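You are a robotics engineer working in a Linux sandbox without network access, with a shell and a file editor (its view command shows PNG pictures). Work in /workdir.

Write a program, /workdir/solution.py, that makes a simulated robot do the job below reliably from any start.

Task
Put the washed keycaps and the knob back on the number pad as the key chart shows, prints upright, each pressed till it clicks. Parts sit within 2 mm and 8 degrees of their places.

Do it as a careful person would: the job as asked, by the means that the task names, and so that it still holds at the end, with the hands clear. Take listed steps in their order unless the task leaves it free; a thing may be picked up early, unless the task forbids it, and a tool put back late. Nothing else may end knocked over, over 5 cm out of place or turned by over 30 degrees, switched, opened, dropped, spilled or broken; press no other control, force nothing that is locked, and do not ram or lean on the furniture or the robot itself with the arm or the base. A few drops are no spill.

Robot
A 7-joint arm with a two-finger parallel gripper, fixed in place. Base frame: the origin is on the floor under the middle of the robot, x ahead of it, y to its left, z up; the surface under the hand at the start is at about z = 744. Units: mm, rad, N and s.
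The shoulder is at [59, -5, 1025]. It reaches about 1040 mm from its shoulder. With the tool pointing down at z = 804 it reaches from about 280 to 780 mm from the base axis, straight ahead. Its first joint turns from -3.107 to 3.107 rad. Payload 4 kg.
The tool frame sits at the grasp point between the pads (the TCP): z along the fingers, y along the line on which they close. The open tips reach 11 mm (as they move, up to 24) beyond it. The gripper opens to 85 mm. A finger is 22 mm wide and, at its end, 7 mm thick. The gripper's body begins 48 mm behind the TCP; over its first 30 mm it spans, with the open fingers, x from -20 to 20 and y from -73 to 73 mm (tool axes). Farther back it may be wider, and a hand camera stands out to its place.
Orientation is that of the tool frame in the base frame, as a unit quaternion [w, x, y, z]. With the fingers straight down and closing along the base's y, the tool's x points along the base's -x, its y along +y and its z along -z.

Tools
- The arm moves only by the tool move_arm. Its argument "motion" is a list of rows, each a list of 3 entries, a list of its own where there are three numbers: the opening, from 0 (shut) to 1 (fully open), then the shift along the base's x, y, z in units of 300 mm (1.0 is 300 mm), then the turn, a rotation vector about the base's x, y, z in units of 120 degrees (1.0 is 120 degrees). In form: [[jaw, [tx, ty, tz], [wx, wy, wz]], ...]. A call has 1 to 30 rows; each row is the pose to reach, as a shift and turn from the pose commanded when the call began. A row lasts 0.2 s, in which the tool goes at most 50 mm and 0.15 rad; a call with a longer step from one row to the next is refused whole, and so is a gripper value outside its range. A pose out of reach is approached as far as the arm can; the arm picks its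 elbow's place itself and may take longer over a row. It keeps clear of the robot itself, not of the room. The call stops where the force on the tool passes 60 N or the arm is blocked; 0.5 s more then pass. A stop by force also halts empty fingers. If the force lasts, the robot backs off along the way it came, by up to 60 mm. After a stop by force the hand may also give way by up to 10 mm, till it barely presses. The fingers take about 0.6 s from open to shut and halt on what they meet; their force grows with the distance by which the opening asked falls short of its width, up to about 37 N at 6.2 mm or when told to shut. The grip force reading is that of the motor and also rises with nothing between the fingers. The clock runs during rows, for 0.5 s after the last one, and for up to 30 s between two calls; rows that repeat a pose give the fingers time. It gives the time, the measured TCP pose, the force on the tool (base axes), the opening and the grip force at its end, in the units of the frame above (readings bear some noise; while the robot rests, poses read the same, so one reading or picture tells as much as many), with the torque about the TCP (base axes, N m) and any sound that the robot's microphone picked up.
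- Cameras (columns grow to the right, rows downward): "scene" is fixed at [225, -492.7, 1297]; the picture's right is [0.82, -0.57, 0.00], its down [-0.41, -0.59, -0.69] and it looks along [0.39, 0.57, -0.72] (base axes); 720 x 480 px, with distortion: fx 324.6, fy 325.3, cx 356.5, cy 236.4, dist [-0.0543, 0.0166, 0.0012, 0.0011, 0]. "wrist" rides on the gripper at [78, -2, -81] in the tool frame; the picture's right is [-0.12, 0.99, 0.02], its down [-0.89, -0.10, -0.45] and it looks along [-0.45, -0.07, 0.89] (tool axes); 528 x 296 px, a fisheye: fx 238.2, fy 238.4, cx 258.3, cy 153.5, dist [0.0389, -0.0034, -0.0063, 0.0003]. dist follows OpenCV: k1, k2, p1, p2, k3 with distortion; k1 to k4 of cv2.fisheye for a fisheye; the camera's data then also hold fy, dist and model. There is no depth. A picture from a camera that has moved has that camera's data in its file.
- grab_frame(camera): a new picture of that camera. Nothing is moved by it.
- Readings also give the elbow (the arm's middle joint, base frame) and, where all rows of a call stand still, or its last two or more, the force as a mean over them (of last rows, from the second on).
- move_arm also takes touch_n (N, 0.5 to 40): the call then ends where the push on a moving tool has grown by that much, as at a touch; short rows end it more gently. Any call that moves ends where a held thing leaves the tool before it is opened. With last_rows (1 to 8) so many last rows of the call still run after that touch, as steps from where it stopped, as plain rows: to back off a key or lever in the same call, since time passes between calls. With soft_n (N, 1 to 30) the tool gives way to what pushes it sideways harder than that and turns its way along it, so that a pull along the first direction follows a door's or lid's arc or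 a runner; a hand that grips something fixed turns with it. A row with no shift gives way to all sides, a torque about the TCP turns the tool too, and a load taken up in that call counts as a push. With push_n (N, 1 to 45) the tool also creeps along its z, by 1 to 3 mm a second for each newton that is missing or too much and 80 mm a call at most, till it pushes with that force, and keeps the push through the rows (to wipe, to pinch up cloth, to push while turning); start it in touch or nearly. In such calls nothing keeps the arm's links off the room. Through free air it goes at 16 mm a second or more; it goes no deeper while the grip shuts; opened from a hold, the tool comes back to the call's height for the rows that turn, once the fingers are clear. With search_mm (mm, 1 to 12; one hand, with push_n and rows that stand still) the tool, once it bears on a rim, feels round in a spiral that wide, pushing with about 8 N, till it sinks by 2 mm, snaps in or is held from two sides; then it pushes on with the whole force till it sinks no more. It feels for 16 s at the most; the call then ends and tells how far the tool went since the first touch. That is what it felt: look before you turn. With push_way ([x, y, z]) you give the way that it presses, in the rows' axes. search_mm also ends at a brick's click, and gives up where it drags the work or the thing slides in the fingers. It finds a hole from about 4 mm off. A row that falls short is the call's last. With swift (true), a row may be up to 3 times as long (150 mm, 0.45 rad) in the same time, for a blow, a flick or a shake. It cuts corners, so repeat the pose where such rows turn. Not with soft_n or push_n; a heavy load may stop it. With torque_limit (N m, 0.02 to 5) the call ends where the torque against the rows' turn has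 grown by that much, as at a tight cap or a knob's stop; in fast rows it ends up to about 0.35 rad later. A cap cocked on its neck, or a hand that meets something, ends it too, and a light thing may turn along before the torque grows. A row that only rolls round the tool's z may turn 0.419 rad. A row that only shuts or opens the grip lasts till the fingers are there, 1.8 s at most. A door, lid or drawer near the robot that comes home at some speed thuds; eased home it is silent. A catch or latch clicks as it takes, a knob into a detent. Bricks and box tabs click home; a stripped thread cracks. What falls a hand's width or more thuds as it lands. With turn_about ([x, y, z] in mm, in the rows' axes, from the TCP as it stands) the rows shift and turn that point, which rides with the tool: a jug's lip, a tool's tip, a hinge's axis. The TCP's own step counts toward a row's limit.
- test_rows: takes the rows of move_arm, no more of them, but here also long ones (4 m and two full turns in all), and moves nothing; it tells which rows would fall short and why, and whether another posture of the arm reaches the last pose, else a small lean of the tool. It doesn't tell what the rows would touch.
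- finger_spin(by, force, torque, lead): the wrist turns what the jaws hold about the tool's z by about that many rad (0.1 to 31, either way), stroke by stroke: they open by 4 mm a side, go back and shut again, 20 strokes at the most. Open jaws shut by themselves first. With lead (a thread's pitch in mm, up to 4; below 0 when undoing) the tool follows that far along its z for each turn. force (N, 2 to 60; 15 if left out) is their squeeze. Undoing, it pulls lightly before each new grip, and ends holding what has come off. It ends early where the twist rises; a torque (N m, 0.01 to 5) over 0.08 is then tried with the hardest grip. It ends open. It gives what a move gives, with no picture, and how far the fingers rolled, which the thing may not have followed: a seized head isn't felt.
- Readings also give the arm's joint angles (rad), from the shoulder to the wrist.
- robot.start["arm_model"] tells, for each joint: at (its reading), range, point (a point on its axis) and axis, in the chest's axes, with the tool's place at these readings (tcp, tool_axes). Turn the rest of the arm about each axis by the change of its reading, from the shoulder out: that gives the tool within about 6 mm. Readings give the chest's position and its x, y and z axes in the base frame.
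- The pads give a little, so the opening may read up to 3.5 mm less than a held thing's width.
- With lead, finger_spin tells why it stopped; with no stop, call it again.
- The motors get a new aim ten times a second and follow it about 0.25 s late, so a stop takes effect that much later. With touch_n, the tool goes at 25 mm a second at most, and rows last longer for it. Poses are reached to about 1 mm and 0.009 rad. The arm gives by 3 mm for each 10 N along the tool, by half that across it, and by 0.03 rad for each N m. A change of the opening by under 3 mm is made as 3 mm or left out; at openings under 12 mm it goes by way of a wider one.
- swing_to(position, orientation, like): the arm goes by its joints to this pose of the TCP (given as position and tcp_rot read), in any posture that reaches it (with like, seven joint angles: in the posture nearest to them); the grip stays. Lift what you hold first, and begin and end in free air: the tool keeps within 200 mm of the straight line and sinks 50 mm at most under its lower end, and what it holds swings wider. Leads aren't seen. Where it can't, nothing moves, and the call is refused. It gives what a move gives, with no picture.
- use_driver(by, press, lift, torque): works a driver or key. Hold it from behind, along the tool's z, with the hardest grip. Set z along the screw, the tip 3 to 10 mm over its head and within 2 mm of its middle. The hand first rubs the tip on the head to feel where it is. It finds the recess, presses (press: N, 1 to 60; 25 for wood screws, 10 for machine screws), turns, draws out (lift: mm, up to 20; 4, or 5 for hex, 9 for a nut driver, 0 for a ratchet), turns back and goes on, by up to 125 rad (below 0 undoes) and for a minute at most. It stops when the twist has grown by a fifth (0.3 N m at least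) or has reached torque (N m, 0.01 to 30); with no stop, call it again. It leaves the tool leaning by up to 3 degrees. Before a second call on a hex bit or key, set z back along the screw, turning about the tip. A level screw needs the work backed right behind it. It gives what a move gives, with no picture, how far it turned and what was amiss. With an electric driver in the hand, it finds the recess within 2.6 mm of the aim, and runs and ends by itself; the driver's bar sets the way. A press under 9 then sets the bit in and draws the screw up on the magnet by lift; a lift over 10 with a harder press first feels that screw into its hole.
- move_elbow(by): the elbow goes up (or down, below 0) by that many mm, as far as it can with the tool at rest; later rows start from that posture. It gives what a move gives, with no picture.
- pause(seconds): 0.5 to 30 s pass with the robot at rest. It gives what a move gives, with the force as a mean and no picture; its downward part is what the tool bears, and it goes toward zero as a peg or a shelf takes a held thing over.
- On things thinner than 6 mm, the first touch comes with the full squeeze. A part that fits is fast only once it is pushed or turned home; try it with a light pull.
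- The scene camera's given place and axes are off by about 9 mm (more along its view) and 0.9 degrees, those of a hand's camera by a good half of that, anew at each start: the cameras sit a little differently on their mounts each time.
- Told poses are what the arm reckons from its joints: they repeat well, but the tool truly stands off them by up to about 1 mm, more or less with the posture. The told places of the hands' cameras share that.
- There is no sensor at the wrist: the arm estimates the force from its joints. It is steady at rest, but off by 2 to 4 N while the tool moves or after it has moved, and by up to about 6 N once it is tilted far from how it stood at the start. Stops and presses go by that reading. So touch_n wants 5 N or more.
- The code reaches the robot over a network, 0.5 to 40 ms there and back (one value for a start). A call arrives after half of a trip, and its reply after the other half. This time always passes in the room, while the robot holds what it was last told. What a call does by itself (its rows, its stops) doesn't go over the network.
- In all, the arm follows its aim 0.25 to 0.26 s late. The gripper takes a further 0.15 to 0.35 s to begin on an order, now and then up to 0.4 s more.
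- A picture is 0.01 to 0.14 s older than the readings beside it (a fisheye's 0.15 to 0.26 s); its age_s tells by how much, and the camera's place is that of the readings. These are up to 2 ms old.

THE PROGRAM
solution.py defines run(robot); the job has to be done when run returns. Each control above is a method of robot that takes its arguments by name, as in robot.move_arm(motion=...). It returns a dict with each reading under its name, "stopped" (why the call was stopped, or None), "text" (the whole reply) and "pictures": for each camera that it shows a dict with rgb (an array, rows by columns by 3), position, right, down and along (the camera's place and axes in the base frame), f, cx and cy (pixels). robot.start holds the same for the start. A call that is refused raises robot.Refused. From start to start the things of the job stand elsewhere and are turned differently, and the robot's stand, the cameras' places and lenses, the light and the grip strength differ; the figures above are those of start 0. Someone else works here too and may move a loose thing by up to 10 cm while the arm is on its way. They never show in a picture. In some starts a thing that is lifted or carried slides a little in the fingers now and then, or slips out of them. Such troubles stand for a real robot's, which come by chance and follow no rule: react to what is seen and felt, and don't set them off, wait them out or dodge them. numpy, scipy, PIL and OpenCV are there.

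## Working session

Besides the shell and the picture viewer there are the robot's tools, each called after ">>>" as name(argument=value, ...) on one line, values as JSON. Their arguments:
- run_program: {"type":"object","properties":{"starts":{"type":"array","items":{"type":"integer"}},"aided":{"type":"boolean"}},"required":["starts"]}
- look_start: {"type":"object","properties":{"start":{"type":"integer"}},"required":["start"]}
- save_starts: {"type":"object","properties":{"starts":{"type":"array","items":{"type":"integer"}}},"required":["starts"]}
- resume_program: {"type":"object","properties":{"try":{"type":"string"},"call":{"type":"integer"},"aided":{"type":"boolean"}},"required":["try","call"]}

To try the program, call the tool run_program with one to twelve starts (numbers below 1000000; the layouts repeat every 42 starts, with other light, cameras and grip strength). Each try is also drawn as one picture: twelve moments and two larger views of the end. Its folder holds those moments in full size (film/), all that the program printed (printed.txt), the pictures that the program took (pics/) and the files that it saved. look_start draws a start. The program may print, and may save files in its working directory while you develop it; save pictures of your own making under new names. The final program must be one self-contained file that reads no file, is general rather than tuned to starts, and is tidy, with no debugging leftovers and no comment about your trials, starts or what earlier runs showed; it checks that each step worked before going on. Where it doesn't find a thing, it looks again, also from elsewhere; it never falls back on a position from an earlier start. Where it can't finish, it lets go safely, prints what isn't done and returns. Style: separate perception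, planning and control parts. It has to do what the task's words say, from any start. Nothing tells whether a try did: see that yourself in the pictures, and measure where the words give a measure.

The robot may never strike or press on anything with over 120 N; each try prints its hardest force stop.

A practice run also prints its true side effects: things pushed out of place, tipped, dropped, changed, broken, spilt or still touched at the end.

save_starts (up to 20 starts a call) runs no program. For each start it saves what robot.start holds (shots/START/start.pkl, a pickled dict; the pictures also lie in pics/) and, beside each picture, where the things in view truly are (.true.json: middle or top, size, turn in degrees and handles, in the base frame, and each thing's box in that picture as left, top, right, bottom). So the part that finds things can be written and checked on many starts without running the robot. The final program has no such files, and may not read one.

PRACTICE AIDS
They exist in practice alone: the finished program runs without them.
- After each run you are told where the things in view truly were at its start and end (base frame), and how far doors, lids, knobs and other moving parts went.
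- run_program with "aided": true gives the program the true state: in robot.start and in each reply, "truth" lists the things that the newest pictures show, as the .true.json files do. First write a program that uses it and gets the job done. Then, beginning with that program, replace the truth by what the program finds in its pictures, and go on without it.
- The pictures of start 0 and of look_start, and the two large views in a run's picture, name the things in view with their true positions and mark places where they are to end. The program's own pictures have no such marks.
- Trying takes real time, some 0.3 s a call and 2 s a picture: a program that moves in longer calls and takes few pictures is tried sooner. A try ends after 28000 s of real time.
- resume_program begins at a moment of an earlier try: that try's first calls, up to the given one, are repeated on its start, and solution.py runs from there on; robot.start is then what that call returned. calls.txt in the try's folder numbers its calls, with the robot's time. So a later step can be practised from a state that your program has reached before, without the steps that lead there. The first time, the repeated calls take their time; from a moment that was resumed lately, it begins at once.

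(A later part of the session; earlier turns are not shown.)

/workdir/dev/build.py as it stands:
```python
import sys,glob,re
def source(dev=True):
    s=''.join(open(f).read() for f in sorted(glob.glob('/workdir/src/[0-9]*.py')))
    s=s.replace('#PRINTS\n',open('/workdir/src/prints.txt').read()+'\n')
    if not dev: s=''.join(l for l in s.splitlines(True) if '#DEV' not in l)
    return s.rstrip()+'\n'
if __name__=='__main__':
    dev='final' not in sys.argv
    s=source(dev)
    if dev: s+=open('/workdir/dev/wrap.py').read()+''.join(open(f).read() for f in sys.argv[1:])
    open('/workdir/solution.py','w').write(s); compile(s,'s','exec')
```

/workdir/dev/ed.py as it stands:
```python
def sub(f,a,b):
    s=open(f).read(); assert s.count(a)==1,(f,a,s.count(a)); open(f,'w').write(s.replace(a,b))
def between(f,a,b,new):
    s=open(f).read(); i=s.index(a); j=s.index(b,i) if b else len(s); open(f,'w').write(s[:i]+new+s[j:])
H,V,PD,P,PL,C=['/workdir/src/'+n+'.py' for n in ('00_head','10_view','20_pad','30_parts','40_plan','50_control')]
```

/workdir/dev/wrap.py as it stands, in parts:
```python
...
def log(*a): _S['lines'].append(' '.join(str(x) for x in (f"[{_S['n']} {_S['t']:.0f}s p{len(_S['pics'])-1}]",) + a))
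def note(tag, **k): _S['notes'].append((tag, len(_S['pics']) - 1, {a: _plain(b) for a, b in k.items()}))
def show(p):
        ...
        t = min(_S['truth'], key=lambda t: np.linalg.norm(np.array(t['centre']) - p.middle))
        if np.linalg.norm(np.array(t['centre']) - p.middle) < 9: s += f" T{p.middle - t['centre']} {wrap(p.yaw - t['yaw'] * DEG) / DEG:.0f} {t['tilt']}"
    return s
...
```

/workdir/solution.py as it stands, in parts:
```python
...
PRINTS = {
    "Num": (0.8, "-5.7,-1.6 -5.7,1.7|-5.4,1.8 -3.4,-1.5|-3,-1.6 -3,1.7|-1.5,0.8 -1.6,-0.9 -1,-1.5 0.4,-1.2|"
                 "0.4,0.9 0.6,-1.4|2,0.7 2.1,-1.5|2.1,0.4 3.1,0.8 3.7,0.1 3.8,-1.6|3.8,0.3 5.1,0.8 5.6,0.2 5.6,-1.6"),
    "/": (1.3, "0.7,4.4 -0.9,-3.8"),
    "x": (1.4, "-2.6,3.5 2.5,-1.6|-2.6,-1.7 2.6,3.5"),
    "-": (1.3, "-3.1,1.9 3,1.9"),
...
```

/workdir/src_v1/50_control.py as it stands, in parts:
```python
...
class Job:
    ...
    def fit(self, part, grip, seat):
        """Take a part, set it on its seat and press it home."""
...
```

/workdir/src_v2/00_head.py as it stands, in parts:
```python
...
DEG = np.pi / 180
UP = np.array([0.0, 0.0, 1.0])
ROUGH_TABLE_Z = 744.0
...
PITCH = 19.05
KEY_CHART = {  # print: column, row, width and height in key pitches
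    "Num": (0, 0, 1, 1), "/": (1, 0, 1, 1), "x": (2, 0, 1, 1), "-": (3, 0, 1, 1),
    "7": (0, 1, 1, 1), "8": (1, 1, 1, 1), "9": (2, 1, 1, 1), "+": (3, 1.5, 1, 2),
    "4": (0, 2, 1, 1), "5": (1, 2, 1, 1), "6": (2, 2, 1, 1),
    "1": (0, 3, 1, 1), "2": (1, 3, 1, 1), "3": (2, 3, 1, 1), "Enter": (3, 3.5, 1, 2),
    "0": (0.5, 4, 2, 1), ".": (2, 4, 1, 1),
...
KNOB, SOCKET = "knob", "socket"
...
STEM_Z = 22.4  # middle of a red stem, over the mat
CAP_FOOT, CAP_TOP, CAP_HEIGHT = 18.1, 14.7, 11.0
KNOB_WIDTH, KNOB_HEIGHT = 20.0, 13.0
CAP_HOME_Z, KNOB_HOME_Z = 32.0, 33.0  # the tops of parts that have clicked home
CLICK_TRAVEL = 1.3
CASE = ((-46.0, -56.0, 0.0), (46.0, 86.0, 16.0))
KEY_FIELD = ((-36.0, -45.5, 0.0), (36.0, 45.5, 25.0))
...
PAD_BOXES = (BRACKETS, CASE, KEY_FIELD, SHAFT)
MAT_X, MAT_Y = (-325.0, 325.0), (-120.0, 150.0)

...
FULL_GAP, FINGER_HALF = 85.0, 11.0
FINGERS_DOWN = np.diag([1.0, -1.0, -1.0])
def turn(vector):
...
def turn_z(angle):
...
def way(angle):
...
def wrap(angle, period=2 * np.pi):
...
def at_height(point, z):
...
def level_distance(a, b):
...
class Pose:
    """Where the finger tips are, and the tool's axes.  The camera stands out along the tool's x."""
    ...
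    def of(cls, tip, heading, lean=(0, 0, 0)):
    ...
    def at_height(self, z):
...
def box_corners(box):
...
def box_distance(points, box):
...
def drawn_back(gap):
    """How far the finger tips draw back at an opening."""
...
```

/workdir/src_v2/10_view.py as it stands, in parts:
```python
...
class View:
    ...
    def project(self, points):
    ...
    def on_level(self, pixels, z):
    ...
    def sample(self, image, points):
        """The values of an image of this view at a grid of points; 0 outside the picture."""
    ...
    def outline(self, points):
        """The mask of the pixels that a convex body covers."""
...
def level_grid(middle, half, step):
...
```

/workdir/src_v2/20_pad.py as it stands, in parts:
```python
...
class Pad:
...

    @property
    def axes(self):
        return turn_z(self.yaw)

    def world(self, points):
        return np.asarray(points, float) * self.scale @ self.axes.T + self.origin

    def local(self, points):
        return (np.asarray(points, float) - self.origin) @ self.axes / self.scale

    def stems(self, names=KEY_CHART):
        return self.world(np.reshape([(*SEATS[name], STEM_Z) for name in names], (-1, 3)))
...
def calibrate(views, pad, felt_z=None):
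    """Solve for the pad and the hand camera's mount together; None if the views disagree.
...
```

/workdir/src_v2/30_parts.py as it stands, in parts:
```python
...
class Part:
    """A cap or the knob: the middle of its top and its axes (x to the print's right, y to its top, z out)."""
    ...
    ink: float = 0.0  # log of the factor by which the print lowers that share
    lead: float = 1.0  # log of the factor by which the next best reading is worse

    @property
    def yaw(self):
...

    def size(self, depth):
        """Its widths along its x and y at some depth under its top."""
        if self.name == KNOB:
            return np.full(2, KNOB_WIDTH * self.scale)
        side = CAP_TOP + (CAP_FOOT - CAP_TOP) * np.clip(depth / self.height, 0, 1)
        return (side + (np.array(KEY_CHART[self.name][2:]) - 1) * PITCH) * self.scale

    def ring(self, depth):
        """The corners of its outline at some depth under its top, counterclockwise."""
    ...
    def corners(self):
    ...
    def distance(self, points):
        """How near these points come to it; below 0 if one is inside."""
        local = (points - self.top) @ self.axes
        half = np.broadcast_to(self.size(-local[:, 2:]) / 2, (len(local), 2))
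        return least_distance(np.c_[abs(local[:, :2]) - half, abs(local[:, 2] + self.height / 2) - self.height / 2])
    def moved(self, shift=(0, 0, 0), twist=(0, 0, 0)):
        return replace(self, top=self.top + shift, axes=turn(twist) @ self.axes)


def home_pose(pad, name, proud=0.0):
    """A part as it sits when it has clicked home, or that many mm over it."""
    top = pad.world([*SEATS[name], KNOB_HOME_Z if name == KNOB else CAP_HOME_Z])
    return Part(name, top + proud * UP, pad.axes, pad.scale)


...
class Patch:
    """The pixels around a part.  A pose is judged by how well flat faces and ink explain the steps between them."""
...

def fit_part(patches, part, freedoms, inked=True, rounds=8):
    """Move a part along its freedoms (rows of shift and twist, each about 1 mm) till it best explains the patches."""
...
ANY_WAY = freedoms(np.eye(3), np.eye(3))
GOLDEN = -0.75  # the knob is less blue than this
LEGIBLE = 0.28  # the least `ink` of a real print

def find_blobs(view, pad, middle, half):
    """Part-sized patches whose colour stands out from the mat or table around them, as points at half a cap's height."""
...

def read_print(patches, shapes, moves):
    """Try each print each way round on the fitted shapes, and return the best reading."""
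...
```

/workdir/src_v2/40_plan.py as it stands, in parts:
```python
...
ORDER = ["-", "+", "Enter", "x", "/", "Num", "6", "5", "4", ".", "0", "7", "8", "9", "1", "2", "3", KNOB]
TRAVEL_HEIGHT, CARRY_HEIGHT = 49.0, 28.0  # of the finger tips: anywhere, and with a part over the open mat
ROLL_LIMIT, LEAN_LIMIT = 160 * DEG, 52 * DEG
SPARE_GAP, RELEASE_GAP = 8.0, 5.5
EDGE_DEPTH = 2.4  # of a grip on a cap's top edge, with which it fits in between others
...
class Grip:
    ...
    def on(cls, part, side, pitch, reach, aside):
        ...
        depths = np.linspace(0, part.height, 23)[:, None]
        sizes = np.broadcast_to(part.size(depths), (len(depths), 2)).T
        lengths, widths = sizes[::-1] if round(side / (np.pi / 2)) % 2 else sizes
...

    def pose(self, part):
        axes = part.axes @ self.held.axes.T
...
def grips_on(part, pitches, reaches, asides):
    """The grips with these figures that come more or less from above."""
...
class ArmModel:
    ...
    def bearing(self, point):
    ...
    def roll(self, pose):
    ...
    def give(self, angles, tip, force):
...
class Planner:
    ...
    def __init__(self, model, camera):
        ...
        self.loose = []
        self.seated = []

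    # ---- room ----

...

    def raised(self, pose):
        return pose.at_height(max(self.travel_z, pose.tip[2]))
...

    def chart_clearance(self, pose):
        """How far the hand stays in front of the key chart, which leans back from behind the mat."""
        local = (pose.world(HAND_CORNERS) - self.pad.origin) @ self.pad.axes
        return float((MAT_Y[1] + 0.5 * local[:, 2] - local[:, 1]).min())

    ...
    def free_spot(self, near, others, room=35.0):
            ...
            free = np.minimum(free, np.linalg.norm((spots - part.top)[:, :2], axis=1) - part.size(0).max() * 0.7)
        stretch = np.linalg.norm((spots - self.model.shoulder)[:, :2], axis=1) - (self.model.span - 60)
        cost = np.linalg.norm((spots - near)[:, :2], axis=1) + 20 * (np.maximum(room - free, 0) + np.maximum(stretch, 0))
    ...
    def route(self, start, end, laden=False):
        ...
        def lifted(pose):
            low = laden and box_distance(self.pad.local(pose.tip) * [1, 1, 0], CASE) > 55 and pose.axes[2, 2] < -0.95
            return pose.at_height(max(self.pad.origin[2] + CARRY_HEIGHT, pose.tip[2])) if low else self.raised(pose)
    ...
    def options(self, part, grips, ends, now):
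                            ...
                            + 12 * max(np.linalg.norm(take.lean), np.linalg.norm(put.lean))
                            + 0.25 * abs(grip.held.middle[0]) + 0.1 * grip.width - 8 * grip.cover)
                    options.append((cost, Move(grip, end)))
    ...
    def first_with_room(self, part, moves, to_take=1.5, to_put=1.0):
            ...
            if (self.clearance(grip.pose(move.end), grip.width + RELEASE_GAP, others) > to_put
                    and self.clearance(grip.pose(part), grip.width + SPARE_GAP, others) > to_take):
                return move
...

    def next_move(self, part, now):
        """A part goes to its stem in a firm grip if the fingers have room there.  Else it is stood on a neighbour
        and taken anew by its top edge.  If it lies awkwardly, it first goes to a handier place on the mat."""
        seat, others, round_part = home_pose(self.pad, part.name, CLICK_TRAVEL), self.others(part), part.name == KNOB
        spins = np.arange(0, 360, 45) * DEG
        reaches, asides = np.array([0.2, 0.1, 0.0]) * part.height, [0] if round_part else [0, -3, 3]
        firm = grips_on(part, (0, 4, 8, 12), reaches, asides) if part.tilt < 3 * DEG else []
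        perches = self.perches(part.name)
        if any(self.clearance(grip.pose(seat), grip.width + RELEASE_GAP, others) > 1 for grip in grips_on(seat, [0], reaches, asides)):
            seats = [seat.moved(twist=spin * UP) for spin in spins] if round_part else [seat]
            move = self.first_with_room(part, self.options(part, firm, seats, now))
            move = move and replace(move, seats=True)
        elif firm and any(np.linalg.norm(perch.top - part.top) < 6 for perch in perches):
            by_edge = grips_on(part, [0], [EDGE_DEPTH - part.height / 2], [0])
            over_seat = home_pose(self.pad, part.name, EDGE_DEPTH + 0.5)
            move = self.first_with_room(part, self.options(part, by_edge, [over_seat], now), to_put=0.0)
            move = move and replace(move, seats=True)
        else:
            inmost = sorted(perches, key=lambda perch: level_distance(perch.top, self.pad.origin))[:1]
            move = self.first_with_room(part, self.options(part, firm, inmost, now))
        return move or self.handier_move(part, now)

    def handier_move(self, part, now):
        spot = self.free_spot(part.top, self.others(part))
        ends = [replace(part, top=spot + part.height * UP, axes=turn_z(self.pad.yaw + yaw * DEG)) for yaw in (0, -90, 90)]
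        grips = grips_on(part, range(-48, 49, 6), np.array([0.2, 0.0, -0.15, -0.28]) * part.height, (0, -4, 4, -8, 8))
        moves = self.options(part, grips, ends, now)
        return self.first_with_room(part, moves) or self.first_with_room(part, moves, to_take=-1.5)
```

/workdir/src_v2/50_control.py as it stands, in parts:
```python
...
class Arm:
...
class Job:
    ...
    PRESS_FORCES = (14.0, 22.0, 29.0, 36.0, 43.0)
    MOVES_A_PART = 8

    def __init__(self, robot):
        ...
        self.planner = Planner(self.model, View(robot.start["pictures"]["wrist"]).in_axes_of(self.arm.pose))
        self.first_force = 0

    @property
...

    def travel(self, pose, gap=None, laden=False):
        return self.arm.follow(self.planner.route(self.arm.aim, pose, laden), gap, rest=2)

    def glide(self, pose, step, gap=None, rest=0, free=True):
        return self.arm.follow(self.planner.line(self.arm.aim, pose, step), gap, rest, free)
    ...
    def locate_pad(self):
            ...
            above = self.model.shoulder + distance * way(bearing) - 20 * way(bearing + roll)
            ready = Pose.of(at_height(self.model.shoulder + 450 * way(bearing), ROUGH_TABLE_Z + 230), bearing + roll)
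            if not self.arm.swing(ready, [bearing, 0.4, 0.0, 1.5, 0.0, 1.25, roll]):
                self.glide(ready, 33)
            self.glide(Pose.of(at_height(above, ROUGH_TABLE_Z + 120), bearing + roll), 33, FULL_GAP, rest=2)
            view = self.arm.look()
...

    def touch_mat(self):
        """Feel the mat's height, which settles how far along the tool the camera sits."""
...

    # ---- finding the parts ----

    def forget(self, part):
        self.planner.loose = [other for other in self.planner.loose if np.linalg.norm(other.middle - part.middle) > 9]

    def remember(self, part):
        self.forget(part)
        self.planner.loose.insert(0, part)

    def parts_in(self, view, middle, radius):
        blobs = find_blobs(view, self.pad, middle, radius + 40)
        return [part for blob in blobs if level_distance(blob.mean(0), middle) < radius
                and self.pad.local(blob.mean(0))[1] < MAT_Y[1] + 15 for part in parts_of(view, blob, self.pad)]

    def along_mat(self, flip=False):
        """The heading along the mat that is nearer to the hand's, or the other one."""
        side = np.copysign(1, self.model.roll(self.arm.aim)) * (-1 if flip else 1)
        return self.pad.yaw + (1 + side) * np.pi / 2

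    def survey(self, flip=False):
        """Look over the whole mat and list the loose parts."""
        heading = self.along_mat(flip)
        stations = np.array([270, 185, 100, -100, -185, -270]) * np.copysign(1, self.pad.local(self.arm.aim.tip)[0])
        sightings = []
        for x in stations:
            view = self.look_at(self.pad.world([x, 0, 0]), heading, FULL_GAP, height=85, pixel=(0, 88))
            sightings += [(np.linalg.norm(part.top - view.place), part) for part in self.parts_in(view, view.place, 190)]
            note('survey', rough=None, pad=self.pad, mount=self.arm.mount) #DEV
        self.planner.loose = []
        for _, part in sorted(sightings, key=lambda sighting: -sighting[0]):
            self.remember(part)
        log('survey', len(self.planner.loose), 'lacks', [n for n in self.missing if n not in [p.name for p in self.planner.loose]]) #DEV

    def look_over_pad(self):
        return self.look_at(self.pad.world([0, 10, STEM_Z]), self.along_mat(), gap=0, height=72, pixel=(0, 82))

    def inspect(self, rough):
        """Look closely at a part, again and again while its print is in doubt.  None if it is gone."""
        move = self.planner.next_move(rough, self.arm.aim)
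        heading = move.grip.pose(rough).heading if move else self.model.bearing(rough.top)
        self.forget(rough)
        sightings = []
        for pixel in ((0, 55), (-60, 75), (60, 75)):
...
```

```bash
cd /workdir && export OMP_NUM_THREADS=1 && cat > /tmp/e.py <<'EOF'
exec(open('/workdir/dev/ed.py').read())
sub(H,"KNOB_WIDTH, KNOB_HEIGHT = 20.0, 13.0","KNOB_FOOT, KNOB_TOP, KNOB_HEIGHT = 20.0, 18.7, 14.5")
between(H,"MAT_X, MAT_Y =","\n\n#PRINTS","MAT_X, MAT_Y = (-329.0, 329.0), (-124.0, 154.0)")
sub(PD,'''    def stems(self''','''    def inside_mat(self, points):
        """How far inside the mat's rim points lie."""
        x, y = np.moveaxis(self.local(points)[..., :2], -1, 0)
        return np.min([x - MAT_X[0], MAT_X[1] - x, y - MAT_Y[0], MAT_Y[1] - y], axis=0)

    def beside_case(self, point):
        """How far from the pad's case a point lies, seen from above."""
        return max(box_distance(at_height(self.local(point), 0), CASE), 0)

    def stems(self''')
sub(P,"    lead: float = 1.0  # log of the factor by which the next best reading is worse\n","    lead: float = 1.0  # log of the factor by which the next best reading is worse\n    vague: bool = False  # it is only known where it lies, not how\n")
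between(P,'''        if self.name == KNOB:
            return np.full(2, KNOB_WIDTH''',"    def ring",'''        if self.name == KNOB:
            return np.interp(depth, [0, self.height], [KNOB_TOP, KNOB_FOOT]) * np.full(2, self.scale)
        side = np.interp(depth, [0, self.height], [CAP_TOP, CAP_FOOT])
        return (side + (np.array(KEY_CHART[self.name][2:]) - 1) * PITCH) * self.scale

''')
sub(P,"half = np.broadcast_to(self.size(-local[:, 2:]) / 2, (len(local), 2))","half = self.size(-local[:, 2:]) / 2")
sub(PL,"sizes = np.broadcast_to(part.size(depths), (len(depths), 2)).T","sizes = part.size(depths).T")
sub(P,'''    def size(self, depth):''','''    @property
    def side_tilt(self):
        """Its tilt when it lies on a side."""
        return np.pi / 2 + np.arctan((self.size(self.height) - self.size(0))[0] / 2 / self.height)

    def size(self, depth):''')
sub(P,'''axes=turn(twist) @ self.axes)

''','''axes=turn(twist) @ self.axes)

    def resting(self, spot, axes):
        """The same part with these axes, its middle over a spot and its lowest corner level with it."""
        part = replace(self, top=spot + axes[:, 2] * self.height / 2, axes=axes)
        return part.moved((spot[2] - part.corners()[:, 2].min()) * UP)

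''')
between(P,"def find_blobs","def read_print",'''def disc(width):
    return cv2.getStructuringElement(cv2.MORPH_ELLIPSE, (width, width))


def seen_from_above(view, mask, grid):
    steep = np.linalg.norm((grid - view.place)[..., :2], axis=-1) < 1.3 * (view.place[2] - grid[..., 2])
    return (view.sample(mask, grid) > 0.99) & steep


def part_sized(mask, grid):
    """The patches of a mask that may be a part or two, each as its points of the grid."""
    labels, count = ndimage.label(ndimage.binary_opening(mask, disc(7)))
    blobs = [grid[labels == label] for label in range(1, count + 1)]
    return [blob for blob in blobs if 120 < len(blob) < 1800]


def find_blobs(view, pad, middle, half):
    """Patches whose colour stands out from the mat or table around them."""
    grid = level_grid(at_height(middle, pad.origin[2] + CAP_HEIGHT / 2), half, 1.0)
    usable = view.clear & ~view.outline(pad.world(box_corners(CASE))) & ~view.outline(home_pose(pad, KNOB).corners())
    usable &= ~view.outline(pad.world(box_corners(KEY_FIELD) * [1.03, 1.03, 1.3]))
    seen = seen_from_above(view, usable, grid) & (abs(pad.inside_mat(grid)) > 7) & (pad.local(grid)[..., 1] < MAT_Y[1])
    blueness = view.sample(view.blueness(), grid)
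    extremes = np.indices(seen.shape).sum(0) % 2 * 18 - 9  # they cancel in a median
    blobs = []
    for surface in (seen & (pad.inside_mat(grid) > 0), seen & (pad.inside_mat(grid) < 0)):
        ground = cv2.medianBlur(np.uint8(np.clip(np.where(surface, blueness, extremes) * 80 + 128, 0, 255)), 71) / 80 - 1.6
        blobs += part_sized(ndimage.binary_fill_holes((abs(blueness - ground) > 0.17) & surface), grid)
    return blobs


def find_changes(old, new, pad):
    """Patches on and around the pad in which two views from the same place differ, the largest first."""
    grid = level_grid(pad.world([0, 15, KEY_FIELD[1][2]]), 110, 1.0)
    seen = seen_from_above(old, old.clear, grid) & seen_from_above(new, new.clear, grid)
    before, after = (np.log(view.sample(cv2.GaussianBlur(view.rgb, (0, 0), 0.8), grid) + 25) for view in (old, new))
    after -= np.median((after - before)[seen], axis=0)
    beyond = np.maximum(after - cv2.dilate(before, disc(3)), cv2.erode(before, disc(3)) - after)
    vanished = np.maximum(before - cv2.dilate(after, disc(3)), cv2.erode(after, disc(3)) - before)
    changed = (np.maximum(beyond, vanished).max(-1) > 0.13) & seen
    return sorted(part_sized(ndimage.binary_fill_holes(ndimage.binary_closing(changed, disc(9))), grid), key=len)[::-1]


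def long_way(blob):
    """A blob's variance along its longest direction, and that direction's angle."""
    spread, directions = np.linalg.eigh(np.cov(blob[:, :2].T))
    return spread[1], np.arctan2(directions[1, 1], directions[0, 1])


def vague_part(name, view, blob, floor_z, scale):
    """A part that stands for a blob, turned as the blob's edges run."""
    down, across = np.gradient(ndimage.gaussian_filter(view.sample(view.rgb.mean(-1), level_grid(blob.mean(0), 11, 0.5)), 1))
    slopes = across + 1j * down
    yaw = np.angle(np.sum(slopes ** 4 / (abs(slopes) ** 2 + 1))) / 4
    part = Part(name, blob.mean(0), np.eye(3), scale, vague=True)
    if np.ptp(part.size(0)) > 1:
        yaw = long_way(blob)[1] + part.size(0).argmax() * np.pi / 2
    middle = view.on_level(view.project(blob.mean(0)), floor_z + part.height / 2)
    return part.resting(at_height(middle, floor_z), turn_z(yaw))


''')
between(P,"def read_print",None,'''def best_fit(patches, parts, **how):
    return min((fit_part(patches, part, **how) for part in parts), key=lambda fit: fit.misfit)


def read_print(patch, shapes):
    """Try each print each way round on the fitted shapes, and return the best reading."""
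    readings = []
    for shape, name, quarter in product(shapes, KEY_CHART, range(4)):
        part = replace(shape, name=name, axes=shape.axes @ turn_z(quarter * np.pi / 2))
        if np.allclose(np.roll(part.size(0), quarter), shape.size(0)):
            readings.append(part)
    fits = [fit_part([patch], part, rounds=4) for part in sorted(readings, key=patch.error)[:6]]
    best, second = sorted(fits, key=lambda fit: fit.misfit)[:2]
    return replace(best, lead=float(np.log(second.misfit / best.misfit)))


def identify(view, blob, pad):
    """The upright part that explains a blob on the mat; None if none does or the view cuts it off."""
    def shape(name, yaws):
        parts = [home_pose(pad, name).resting(at_height(blob.mean(0), pad.origin[2]), turn_z(yaw)) for yaw in yaws]
        return best_fit([patch], parts, inked=False)

    patch = Patch(view, blob, 3.0)
    spread, direction = long_way(blob)
    shapes = [shape("5", np.array([0, 30, 60]) * DEG)] if spread < 75 else []
    part = read_print(patch, shapes + ([shape("0", [direction])] if spread > 50 else []))
    if part.ink < LEGIBLE:
        if spread > 75 or np.percentile(view.sample(view.blueness(), blob[None]), 25) > GOLDEN:
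            return None
        part = shape(KNOB, [0])
    overturned = fit_part([patch], part.resting(at_height(part.top, pad.origin[2]), part.axes @ FINGERS_DOWN), rounds=4)
    upright = overturned.ink < LEGIBLE or overturned.misfit > part.misfit
    return part if upright and part.misfit < 0.5 and Patch(view, part.corners(), 0).shown > 0.93 else None


def parts_of(view, blob, pad):
    """The upright parts in a blob: one, or one at either end if two lie side by side."""
    parts = [identify(view, blob, pad)]
    if parts[0] is None:
        blob = blob[np.argsort(blob @ way(long_way(blob)[1]))]
        ends = [end[:area] for area in (300, 620) for end in (blob, blob[::-1]) if len(blob) > area + 200]
        parts = [identify(view, end, pad) for end in ends]
    return sorted((part for part in parts if part is not None), key=lambda part: -part.misfit)


def resting_pose(views, rough, pad):
    """How a part lies on the mat, on whichever face; None if the views don't show it there."""
    spot = at_height(rough.middle, pad.origin[2])
    leans = [(0, 0, 0), (np.pi, 0, 0), (rough.side_tilt, 0, 0), (0, rough.side_tilt, 0)]
    fits = [replace(rough, vague=False).resting(spot, turn_z(yaw * DEG) @ rough.axes @ turn(lean))
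            for lean in leans for yaw in range(0, 360, 30)]
    patches = [Patch(view, rough.corners(), 7.0) for view in views]
    patches = [patch for patch in patches if patch.shown > 0.9]
    if not patches:
        return None
    fits = sorted((fit_part(patches[:1], fit, rounds=5) for fit in fits), key=lambda fit: fit.misfit)
    part = best_fit(patches, fits[:16])
    if part.name == KNOB and part.tilt > 3 and part.ink < LEGIBLE:
        part = fit_part(patches, part.resting(at_height(part.top, spot[2]), np.eye(3)))
    return part


def track_part(view, part, within):
    """Fit a part that lies within some mm of a known pose; None if the view hardly shows it."""
    patch = Patch(view, part.corners(), within + 1)
    if patch.shown < 0.6:
        return None
    part = min((part.moved(shift) for shift in level_grid(np.zeros(3), within, 1.5).reshape(-1, 3)), key=patch.error)
    for _ in range(2):
        part = fit_part([Patch(view, part.corners(), 1.2)], part)
    return part


''')
between(P,"def fit_part","GOLDEN =",'''def fit_part(patches, part, inked=True, rounds=8):
    """Shift and turn a part on its level till it best explains the patches."""
    def misses(pose):
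        return np.concatenate([patch.misses(pose, inked) for patch in patches])

    def stepped(amounts):
        return part.moved(at_height(amounts, 0), amounts[2] / 10 * UP)

    now = misses(part)
    for _ in range(rounds):
        slopes = np.stack([(misses(stepped(nudge)) - now) / 0.03 for nudge in 0.03 * np.eye(3)], 1)
        step = -np.linalg.solve(slopes.T @ slopes + np.eye(3), slopes.T @ now)
        step /= max(1.0, abs(step).max())
        tried = [(pose, misses(pose)) for pose in (stepped(step), stepped(2.5 * step))]
        pose, then = min(tried, key=lambda option: option[1] @ option[1])
        if then @ then >= now @ now:
            break
        part, now = pose, then
        if abs(step).max() < 0.01:
            break
    contrast = sum(np.sum(patch.steps ** 2) for patch in patches)
    blank = np.concatenate([patch.misses(part, inked=False) for patch in patches])
    return replace(part, misfit=float(now @ now / contrast), ink=float(np.log(blank @ blank / (now @ now))))


''')
# planner
between(PL,"    @property\n    def travel_z","    def raised",'''    @property
    def travel_z(self):
        return self.pad.world((SEARCH_HEIGHT if self.astray else TRAVEL_HEIGHT) * UP)[2]

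''')
sub(PL,"        self.seated = []\n","        self.seated = []\n        self.astray = False  # a part may lie anywhere and anyhow, also on top of the keys\n")
between(PL,"TRAVEL_HEIGHT, CARRY","ROLL_LIMIT,","CARRY_HEIGHT, TRAVEL_HEIGHT, SEARCH_HEIGHT = 28.0, 49.0, 68.0  # of the finger tips over the mat\n")
sub(PL,"box_distance(self.pad.local(pose.tip) * [1, 1, 0], CASE) > 55","self.pad.beside_case(pose.tip) > 55")
sub(PL,"(MAT_Y[1] + 0.5 * local[:, 2]","(MAT_Y[1] - 4 + 0.5 * local[:, 2]")
sub(PL,'''    def chart_clearance''','''    def floor_z(self, point):
        """The height of what lies under a point: the mat, the pad or a seated part."""
        local = at_height(self.pad.local(point), 1)
        tops = [self.pad.world(box[1])[2] for box in (CASE, KEY_FIELD) if box_distance(local, box) < 0]
        homes = [home_pose(self.pad, name) for name in self.seated]
        tops += [home.top[2] for home in homes if home.distance(at_height(point, home.top[2])[None]) < 3.5]
        return max(tops, default=self.pad.origin[2])

    def chart_clearance''')
sub(PL,"+ 0.25 * abs(grip.held.middle[0]) + 0.1 * grip.width","+ 0.25 * abs(grip.held.middle[0]) + 0.1 * (grip.held.middle[2] + grip.width)")
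sub(PL,"grip.width + SPARE_GAP, others) > to_take","grip.opening, others) > to_take")
sub(PL,'''    def pose(self, part):''','''    @property
    def opening(self):
        return self.width + SPARE_GAP * (2 if self.held.vague else 1)

    def fits(self, gap):
        """Whether the fingers hold the part if they have closed to this gap."""
        return gap > 7 if self.held.vague else -3.0 < gap - self.width < 2.5

    def pose(self, part):''')
between(PL,"    def next_move",None,'''    def next_move(self, part, now):
        """A move that brings a part nearer to its seat, by way of a handier place if it lies awkwardly; or None."""
        upright = part.tilt < 3 * DEG and not part.vague
        return (self.homeward_move(part, now) if upright else None) or self.handier_move(part, now)

    def homeward_move(self, part, now):
        """A part goes to its stem in a firm grip if the fingers have room there.
        Else it is stood on a neighbour, and from there taken by its top edge."""
        seat, others, round_part = home_pose(self.pad, part.name, CLICK_TRAVEL), self.others(part), part.name == KNOB
        reaches, asides = np.array([0.2, 0.1, 0.0]) * part.height, [0] if round_part else [0, -3, 3]
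        firm = grips_on(part, (0, 4, 8, 12), reaches, asides)
        perches = self.perches(part.name)
        if any(self.clearance(grip.pose(seat), grip.width + RELEASE_GAP, others) > 1
               for grip in grips_on(seat, [0], reaches, asides)):
            seats = [seat.moved(twist=spin * DEG * UP) for spin in range(0, 360, 45 if round_part else 360)]
            move = self.first_with_room(part, self.options(part, firm, seats, now))
        elif any(np.linalg.norm(perch.top - part.top) < 6 for perch in perches):
            by_edge = grips_on(part, [0], [EDGE_DEPTH - part.height / 2], [0])
            over_seat = home_pose(self.pad, part.name, EDGE_DEPTH + 0.5)
            move = self.first_with_room(part, self.options(part, by_edge, [over_seat], now), to_put=0.0)
        else:
            inmost = sorted(perches, key=lambda perch: level_distance(perch.top, self.pad.origin))[:1]
            return self.first_with_room(part, self.options(part, firm, inmost, now))
        return move and replace(move, seats=True)

    def handier_move(self, part, now):
        """A move to a free place on the mat that leaves the part upright, or at least nearer to that."""
        overturned = part.tilt > 1
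        spot = self.free_spot(part.top, self.others(part), 60 if overturned else 35)
        if part.vague:
            grips = grips_on(part, (0, 12, 24), np.arange(-1, 0.41, 0.05) * part.height, (0, -3, 3))
        else:
            reaches = np.array([0.2, 0.0, -0.15, -0.28]) * part.height
            grips = grips_on(part, range(-180, 180, 6), reaches, (0, -4, 4, -8, 8))
        for tilt in [0, 20 * DEG, 35 * DEG, part.side_tilt, part.side_tilt + 12 * DEG, np.pi] if overturned else [0]:
            attitudes = product({tilt, -tilt}, (0, -90, 90, 180) if overturned else (0, -90, 90))
            ends = [part.resting(spot, self.pad.axes @ turn([0, lean, 0]) @ turn_z(yaw * DEG)) for lean, yaw in attitudes]
            moves = self.options(part, grips, ends, now)
            move = self.first_with_room(part, moves, to_take=0.2 if part.vague else 1.2, to_put=0.5)
            if move is not None:
                return move
        return self.first_with_room(part, moves, to_take=-1.5)


''')
sub(PL,"(self.model.span - 60)","(self.model.span - 25 - room)")
# control
sub(C,"        self.first_force = 0\n","        self.pad_views = []\n        self.overview = None  # the hand's pose and its view of the pad when all on it was last known to be in order\n        self.first_force = 0\n")
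between(C,"    def travel(self","    def glide",'''    def get_ready(self, bearing, roll):
        """Bring the arm into a plain posture, high over the table."""
        ready = Pose.of(at_height(self.model.shoulder + 450 * way(bearing), ROUGH_TABLE_Z + 230), bearing + roll)
        if self.arm.aim.tip[2] < ROUGH_TABLE_Z + 150:
            self.glide(self.arm.aim.at_height(ROUGH_TABLE_Z + 100), 15)
            self.glide(Pose(ready.tip, self.arm.aim.axes), 33)
        if not self.arm.swing(ready, [bearing, 0.4, 0.0, 1.5, 0.0, 1.25, roll]):
            self.glide(ready, 33)

    def travel(self, pose, gap=None, grip=None):
        """Go to a pose, from a plain posture if the arm falls short at first.  False if the part in a grip is lost."""
        for _ in range(2):
            arrived = self.arm.follow(self.planner.route(self.arm.aim, pose, laden=grip is not None), gap, rest=3)
            if grip is not None and not arrived:
                self.arm.follow([self.arm.aim], rest=2)
                arrived = grip.fits(self.arm.gap) and self.arm.follow(self.planner.route(self.arm.aim, pose), rest=3)
            if grip is not None and not grip.fits(self.arm.gap):
                return False
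            if arrived:
                return True
            self.get_ready(self.model.bearing(pose.tip), self.model.roll(pose))
        raise GiveUp("the arm can't get to the work")

''')
between(C,"            ready = Pose.of(at_height(self.model.shoulder + 450 * way(bearing), ROUGH_TABLE_Z + 230), bearing + roll)\n            if not","            self.glide(Pose.of(at_height(above","            self.get_ready(bearing, roll)\n")
between(C,"    def touch_mat","    # ---- finding the parts",'''    def touch_mat(self, near):
        """Feel how much higher the mat is than it was seen; None if the fingers meet it far from there."""
        spot = self.planner.free_spot(near, self.planner.loose)
        pose = Pose.of(spot, self.model.bearing(spot) + np.copysign(np.pi / 2, self.model.roll(self.arm.aim)))
        self.travel(pose.moved(10 * UP), gap=0)
        for depth in (-2, 3, 7):
            self.glide(pose.moved(-depth * UP), 2.5, rest=2, free=False)
            if self.arm.pose.tip[2] > self.arm.aim.tip[2] + 1.5:
                break
        error = self.arm.pose.tip[2] + drawn_back(0) - spot[2]
        log('touch', error, self.arm.force) #DEV
        return error if abs(error) < 5.5 else None

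    def level_by_touch(self):
        """Settle the mat's height, and with it how far along the tool the camera sits."""
        for x in (0, 90, -90):
            error = self.touch_mat(self.pad.world([x, -90, 0]))
            solved = error is not None and calibrate(self.pad_views, self.pad, self.pad.origin[2] + error)
            if solved:
                self.planner.pad, self.arm.mount = solved
                self.planner.loose = [part.moved(error * UP) for part in self.planner.loose]
                return
        raise GiveUp("the mat isn't at the height at which it was seen")

''')
between(C,"    def forget",None,'''    def forget(self, part):
        self.planner.loose = [other for other in self.planner.loose if part.distance(other.middle[None]) > 3]

    def remember(self, *parts):
        """Note where parts lie; a vague one doesn't replace one that was seen well."""
        for part in sorted(parts, key=lambda part: part.vague):
            if not part.vague or all(other.distance(part.middle[None]) > 3 for other in self.planner.loose):
                self.forget(part)
                self.planner.loose.insert(0, part)

    def parts_in(self, view, middle, radius, sought=None):
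        """The upright parts that a view shows on the mat.  Any other blob stands vaguely for the part sought."""
        parts = []
        for blob in find_blobs(view, self.pad, middle, radius + 40):
            if level_distance(blob.mean(0), middle) < radius:
                found = parts_of(view, blob, self.pad)
                parts += [vague_part(sought, view, blob, self.pad.origin[2], self.pad.scale)] if sought and not found else found
        return parts

    def along_mat(self, flip=False):
        """The heading along the mat that is nearer to the hand's, or the other one."""
        side = np.copysign(1, self.model.roll(self.arm.aim)) * (-1 if flip else 1)
        return self.pad.yaw + (1 + side) * np.pi / 2

    def survey(self, sought=None, flip=False):
        """Look over the whole mat and list the loose parts."""
        heading = self.along_mat(flip)
        stations = np.array([280, 190, 100, 0, -100, -190, -280]) * np.copysign(1, self.pad.local(self.arm.aim.tip)[0])
        sightings = []
        for x in stations:
            view = self.look_at(self.pad.world([x, 0, 0]), heading, FULL_GAP, height=85, pixel=(0, 88))
            sightings += [(np.linalg.norm(part.top - view.place), part) for part in self.parts_in(view, view.place, 190, sought)]
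            note('survey', rough=None, pad=self.pad, mount=self.arm.mount) #DEV
        self.planner.loose = []
        self.remember(*(part for _, part in sorted(sightings, key=lambda sighting: -sighting[0])))
        log('survey', len(self.planner.loose), 'lacks', [n for n in self.missing if n not in [p.name for p in self.planner.loose if not p.vague]], 'vague', [self.pad.local(p.top)[:2] for p in self.planner.loose if p.vague]) #DEV

    def look_over_pad(self):
        view = self.look_at(self.pad.world([0, 10, STEM_Z]), self.along_mat(), gap=0, height=75, pixel=(0, 82))
        return self.arm.aim, view

    def search_pad(self, name):
        """Look for a part around the pad, and on it, by what has changed there."""
        pose, old = self.overview
        self.travel(pose, gap=0)
        view = self.arm.look()
        note('search', rough=None, pad=self.pad, mount=self.arm.mount, name=name, seated=list(self.planner.seated)) #DEV
        self.remember(*self.parts_in(view, self.pad.origin, 130, name))
        for blob in find_changes(old, view, self.pad):
            if self.pad.beside_case(blob.mean(0)) < 5:
                self.remember(vague_part(name, view, blob, self.planner.floor_z(blob.mean(0)), self.pad.scale))
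                log('change', len(blob), self.pad.local(self.planner.loose[0].top), show(self.planner.loose[0])) #DEV
                break

    def close_views(self, rough):
        """Views of a part from straight above, and then from either side."""
        move = None if rough.vague or rough.tilt > 0.1 else self.planner.homeward_move(rough, self.arm.aim)
        heading = move.grip.pose(rough).heading if move else self.model.bearing(rough.top)
        for pixel in ((0, 55), (-100, 75), (100, 75)):
            yield self.look_at(rough.middle, heading, gap=30, height=rough.top[2] - self.pad.origin[2] + 15, pixel=pixel)

    def inspect_on_pad(self, rough):
        """Look closely at a cap that was stood on others.  None if it isn't there."""
        for view in self.close_views(rough):
            part = track_part(view, rough, 4.5)
            note('inspect', rough=rough, pad=self.pad, mount=self.arm.mount) #DEV
            if part is not None and part.ink > LEGIBLE:
                return part
        return None

    def inspect_on_mat(self, rough):
        """Look closely at a part, from more sides while its print is in doubt or unseen.  None if it isn't there."""
        views, sightings, something = [], [], None
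        for view in self.close_views(rough):
            views.append(view)
            note('inspect', rough=rough, pad=self.pad, mount=self.arm.mount) #DEV
            for part in self.parts_in(view, rough.middle, 45, rough.name):
                if level_distance(part.middle, rough.middle) > 14:
                    self.remember(*[part] * (not part.vague))
                elif part.vague:
                    something = something or part
                else:
                    sightings.append(part)
            if any(part.lead > 0.2 and part.misfit < 0.25 for part in sightings):
                break
        if sightings:
            return max(sightings, key=lambda part: min(part.lead, 0.3) - part.misfit / 4)
        if something is None:
            self.remember(*self.parts_in(views[0], rough.middle, 130))
            return None
        part = resting_pose(views, something, self.pad)
        log('resting', show(part), part and round(part.tilt / DEG), self.pad.local(something.top)) #DEV
        if part is None or part.misfit > 0.8:
            return None
        return part if part.misfit < 0.35 else something

    def find(self, name):
        """Look for a part where it was last seen, then everywhere.  None if it isn't found."""
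        searches = [lambda: self.search_pad(name), lambda: self.survey(name), lambda: self.survey(name, flip=True)]
        for _ in range(15):
            places = [part for part in self.planner.loose if part.name == name]
            if not places:
                if not searches:
                    break
                self.planner.astray = True
                searches.pop(0)()
                continue
            rough = min(places, key=lambda part: (part.vague, part.vague and level_distance(part.top, self.pad.origin)))
            if self.pad.local(rough.middle)[2] < CASE[1][2]:
                part = self.inspect_on_mat(rough)
            else:
                part = rough if rough.vague else self.inspect_on_pad(rough)
            self.forget(rough)
            log('inspect', name, show(part), *(('moved', part.top - rough.top, round(wrap(part.yaw - rough.yaw) / DEG), 'lead', round(part.lead, 2), 'vague' * part.vague) if part else ())) #DEV
            if part is not None:
                self.forget(part)
                self.remember(part)
                if part.name == name:
                    return part
        return None

    # ---- handling a part ----

    def take(self, part, grip):
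        """Grip a part.  Returns the grip as it came about, or None with open fingers."""
        pose = grip.pose(part)
        self.travel(pose.moved(20 * UP), grip.opening)
        log('  take', grip.held.top, 'lean', round(np.linalg.norm(pose.lean) / DEG), 'roll', round(self.model.roll(pose) / DEG), round(grip.cover, 2), self.arm.reading['joint angles']) #DEV
        if self.glide(pose, 7, rest=1) and self.arm.pose.tip[2] < pose.tip[2] + 1.5:
            self.arm.set_gap(0 if part.vague else grip.width - 4)
            log('  gap', round(grip.width, 1), self.arm.gap, self.arm.reading['gripper_force']) #DEV
            if grip.fits(self.arm.gap):
                return replace(grip, held=replace(grip.held, top=self.arm.pose.local(part.top) * [1, 0, 1]))
            self.arm.set_gap(grip.opening)
        log('NOGRIP', part.name, self.arm.pose.tip - pose.tip) #DEV
        return None

    def carry(self, grip, end):
        """Take the held part to a little over a pose.  False if it was lost on the way."""
        arrived = self.travel(grip.pose(end).moved((13 if end.name == KNOB else 8) * UP), grip=grip)
        self.arm.look(); now = self.arm.pose #DEV
        note('held', rough=replace(end, top=now.world(grip.held.top), axes=now.axes @ grip.held.axes), pad=self.pad, mount=self.arm.mount, seated=list(self.planner.seated)) #DEV
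        if not arrived:
            log('LOST', end.name, self.arm.gap, self.pad.local(self.arm.pose.tip)) #DEV
            self.planner.astray = True
        return arrived

    def lower(self, pose):
        """Lower the held part to about this pose of the hand, till it bears.  Returns how far over the pose that is."""
        for depth in (1.0, 3.0, 5.0):
            went = self.glide(pose.moved(-depth * UP), 2.5, rest=2, free=False)
            over = self.arm.pose.tip[2] - pose.tip[2]
            if over + depth > 0.45 or not went:
                break
        log('  lower', depth, self.arm.pose.tip - pose.tip, self.arm.force, self.arm.gap) #DEV
        return over

    def let_go(self, grip):
        """Take the load off a part that bears, open the fingers and draw them up."""
        eased = self.arm.aim.at_height(self.arm.pose.tip[2] - 0.3)
        if eased.tip[2] > self.arm.aim.tip[2] + 0.5:
            self.glide(eased, 2.5, free=False)
        self.arm.set_gap(grip.opening + SPARE_GAP if grip.held.vague else self.arm.gap + RELEASE_GAP)
        self.glide(eased.moved(14 * UP), 6)

    def onto_stem(self, grip, end):
        """Lower a part onto its stem, feeling about if it bears on the stem's top.  False if it is held off it still."""
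        pose = grip.pose(end)
        proud = end.top[2] - home_pose(self.pad, end.name, CLICK_TRAVEL).top[2]
        for offset in ((0, 0, 0), (1.2, 0, 0), (-1.2, 0, 0), (0, 1.0, 0), (0, -1.0, 0)):
            trial = pose.moved(pose.axes @ offset)
            if any(offset):
                self.arm.follow([place.at_height(self.arm.pose.tip[2] + 2.5) for place in (self.arm.aim, trial, trial)], free=False)
            over = self.lower(trial) + proud
            if -2.5 < over < 1.9 or not grip.fits(self.arm.gap):
                return True
            if not 0 < over < 6:
                break
        return False

    def transfer(self, part, move):
        """Make a move.  True if the part may be on its stem then."""
        grip = self.take(part, move.grip)
        if grip is not None or part.vague:
            self.forget(part)
        if grip is None:
            return False
        self.planner.astray = False
        if not self.carry(grip, move.end):
            return move.seats
        end = move.end
        if move.seats:
            if self.onto_stem(grip, end):
                self.let_go(grip)
                return True
            log('BACK', part.name) #DEV
            end = part
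            if not self.carry(grip, end):
                return True
        self.lower(grip.pose(end))
        self.let_go(grip)
        self.remember(end)
        return False

    def sits_right(self, view, name, proud=0.0):
        """Whether a view shows a part on its seat with its print upright."""
        seat = home_pose(self.pad, name, proud)
        seen = track_part(view, seat, 1.5)
        if proud: note('set', rough=seat, pad=self.pad, mount=self.arm.mount, seated=list(self.planner.seated)) #DEV
        if proud: log('  set', show(seen), (seen.top - seat.top)[:2], round(wrap(seen.yaw - seat.yaw) / DEG, 1)) #DEV
        if seen is None or level_distance(seen.top, seat.top) > (3.5 if name == KNOB else 2.5):
            return False
        return name == KNOB or seen.ink > LEGIBLE / 3 and abs(wrap(seen.yaw - seat.yaw)) < 7 * DEG

    def feel_top(self, pose):
        """Rest the shut fingers lightly on what lies at about this pose, and tell how far over the pose that is."""
        self.glide(pose.moved(-2.5 * UP), 3, rest=2, free=False)
        return self.arm.pose.tip[2] + drawn_back(0) - pose.tip[2]

    def press(self, name, clicks):
        """Push straight down on a part with the shut fingers, harder step by step, till it has clicked."""
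        touch = Pose(home_pose(self.pad, name, CLICK_TRAVEL).top, self.arm.aim.axes)
        self.travel(touch.moved(8 * UP), gap=0)
        over, angles = self.feel_top(touch), self.arm.reading["joint angles"]
        if not -2.1 < over < 1.2:
            log('HEIGHT', name, over) #DEV
            return False
        for step in range(self.first_force, len(self.PRESS_FORCES)):
            lead = self.model.give(angles, touch.tip, -self.PRESS_FORCES[step] * UP)
            self.glide(touch.moved((over - 0.8) * UP).moved(*lead), 5, rest=2, free=False)
            if self.arm.clicks > clicks:
                self.first_force = max(step - 1, 0)
                break
        force = self.arm.force #DEV
        after = self.feel_top(touch)
        log('  press' if self.arm.clicks > clicks else 'NOCLICK', name, round(over, 1), self.PRESS_FORCES[step], force, 'after', after.round(1)) #DEV
        self.glide(touch.moved(6 * UP), 8)
        return self.arm.clicks > clicks and after < 0.3

    def install(self, name):
        """Move a part on till it sits on its stem, and press it home."""
        for _ in range(self.MOVES_A_PART):
            part = self.find(name)
            move = part and self.planner.next_move(part, self.arm.aim)
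            if move is None:
                log('NOMOVE' if part else 'NOTFOUND', name) #DEV
                return
            clicks = self.arm.clicks
            if self.transfer(part, move):
                pose, view = self.look_over_pad()
                if self.sits_right(view, name, CLICK_TRAVEL) and self.press(name, clicks):
                    self.overview = pose, view
                    self.planner.seated.append(name)
                    self.planner.loose = [other for other in self.planner.loose if other.name != name]
                    return
                self.planner.astray = True
                log('MISSET', name) #DEV
        log('TIRED', name) #DEV

    def work(self):
        self.locate_pad()
        self.survey()
        self.level_by_touch()
        self.overview = self.look_over_pad()
        for name in ORDER:
            self.install(name)
        self.look_over_pad()
        note('final', rough=None, pad=self.pad, mount=self.arm.mount, seated=list(self.planner.seated)) #DEV


def run(robot):
    job = Job(robot)
    job.work()
    print("Not done:", job.missing)
''')
sub(C,"MOVES_A_PART = 8","MOVES_A_PART = 12")
sub('/workdir/dev/wrap.py',"< 9: s +=","< 14: s +=")
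EOF
python3 /tmp/e.py && python3 dev/t15.py 11:8 11:18
cat > dev/hook_drop.py <<'EOF'

# practice only: let go of parts on purpose, to exercise the recovery
_rng = {}
_dropped = set()
_carry = Job.carry
def _drop_carry(self, grip, end):
    rng = _rng.setdefault('r', np.random.default_rng(int(abs(self.pad.origin[1]) * 1000)))
    if end.name not in _dropped and self.pad.beside_case(end.top) == 0:
        _dropped.add(end.name)
        if rng.random() < DROP_P or end.name == KNOB:
            poses = self.planner.route(self.arm.aim, grip.pose(end).moved(8 * UP), laden=True)
            want = rng.choice([0, 0, rng.uniform(0, 14), rng.uniform(0, 14)])
            if want:
                k = next(i for i, p in enumerate(poses) if self.pad.beside_case(p.tip) < want)
                fine = self.planner.line(poses[k - 1], poses[k], 1)
                path = poses[:k] + [next(p for p in fine if self.pad.beside_case(p.tip) < want).moved(rng.uniform(-6, 6, 3) * [1, 1, 0])]
            else:
                ks = [i for i, p in enumerate(poses) if self.pad.beside_case(p.tip) == 0 and p.tip[2] > self.planner.travel_z - 1]
                k = rng.choice(ks); path = poses[:k] + [poses[k].moved(rng.uniform(-9, 9, 3) * [1, 1, 0])]
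            self.arm.follow(path)
            asked = self.arm.asked_gap
            self.arm.set_gap(self.arm.gap + 12); self.glide(self.arm.aim.moved(20 * UP), 15); self.arm.set_gap(asked)
            log('DROP', end.name, self.pad.local(self.arm.pose.tip)); self.planner.astray = True
            return False
    return _carry(self, grip, end)
Job.carry = _drop_carry
DROP_P = 0.4
EOF
python3 dev/build.py dev/hook_drop.py
```

```text
11:8 2 -:S(6.2,0,w16,0) +:M(7.3,0,w16,0)S(6.2,0,w16,0) Enter:S(6.2,0,w16,0) x:M(7.2,0,w17,12)S(6.2,3,w16,0) /:S(6.2,0,w16,0) Num:S(6.2,0,w16,0) 6:S(6.2,3,w16,0) 5:S(6.2,0,w16,0) 4:S(6.2,0,w16,0) .:S(6.2,-3,w16,0) 0:S(6.2,0,w16,0) 7:P(7.3,0,w16,0)S(2.4,0,w15,0) 8:P(7.2,0,w16,8)S(2.4,0,w15,0) 9:P(7.3,0,w16,0)S(2.4,0,w15,0) 1:P(7.3,0,w16,4)S(2.4,0,w15,0) 2:P(7.3,0,w16,0)S(2.4,0,w15,0) 3:P(7.3,0,w16,0)S(2.4,0,w15,0) knob:S(9.6,0,w18,8)
11:18 2 -:S(6.4,0,w16,0) +:S(6.4,0,w16,0) Enter:M(7.5,4,w17,6)S(6.4,0,w16,0) x:S(6.4,-3,w16,0) /:S(6.4,0,w16,0) Num:S(6.4,0,w16,0) 6:S(6.4,3,w16,0) 5:S(6.4,0,w16,0) 4:S(6.4,0,w16,0) .:S(6.4,-3,w16,0) 0:S(6.4,0,w16,0) 7:P(7.5,0,w16,0)S(2.4,0,w15,0) 8:P(7.5,0,w16,0)S(2.4,0,w15,0) 9:P(7.5,0,w16,0)S(2.4,0,w15,0) 1:P(7.5,0,w16,0)S(2.4,0,w15,0) 2:P(7.5,0,w16,0)S(2.4,0,w15,0) 3:P(7.5,0,w16,0)S(2.4,0,w15,0) knob:S(10.0,0,w19,0)
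```

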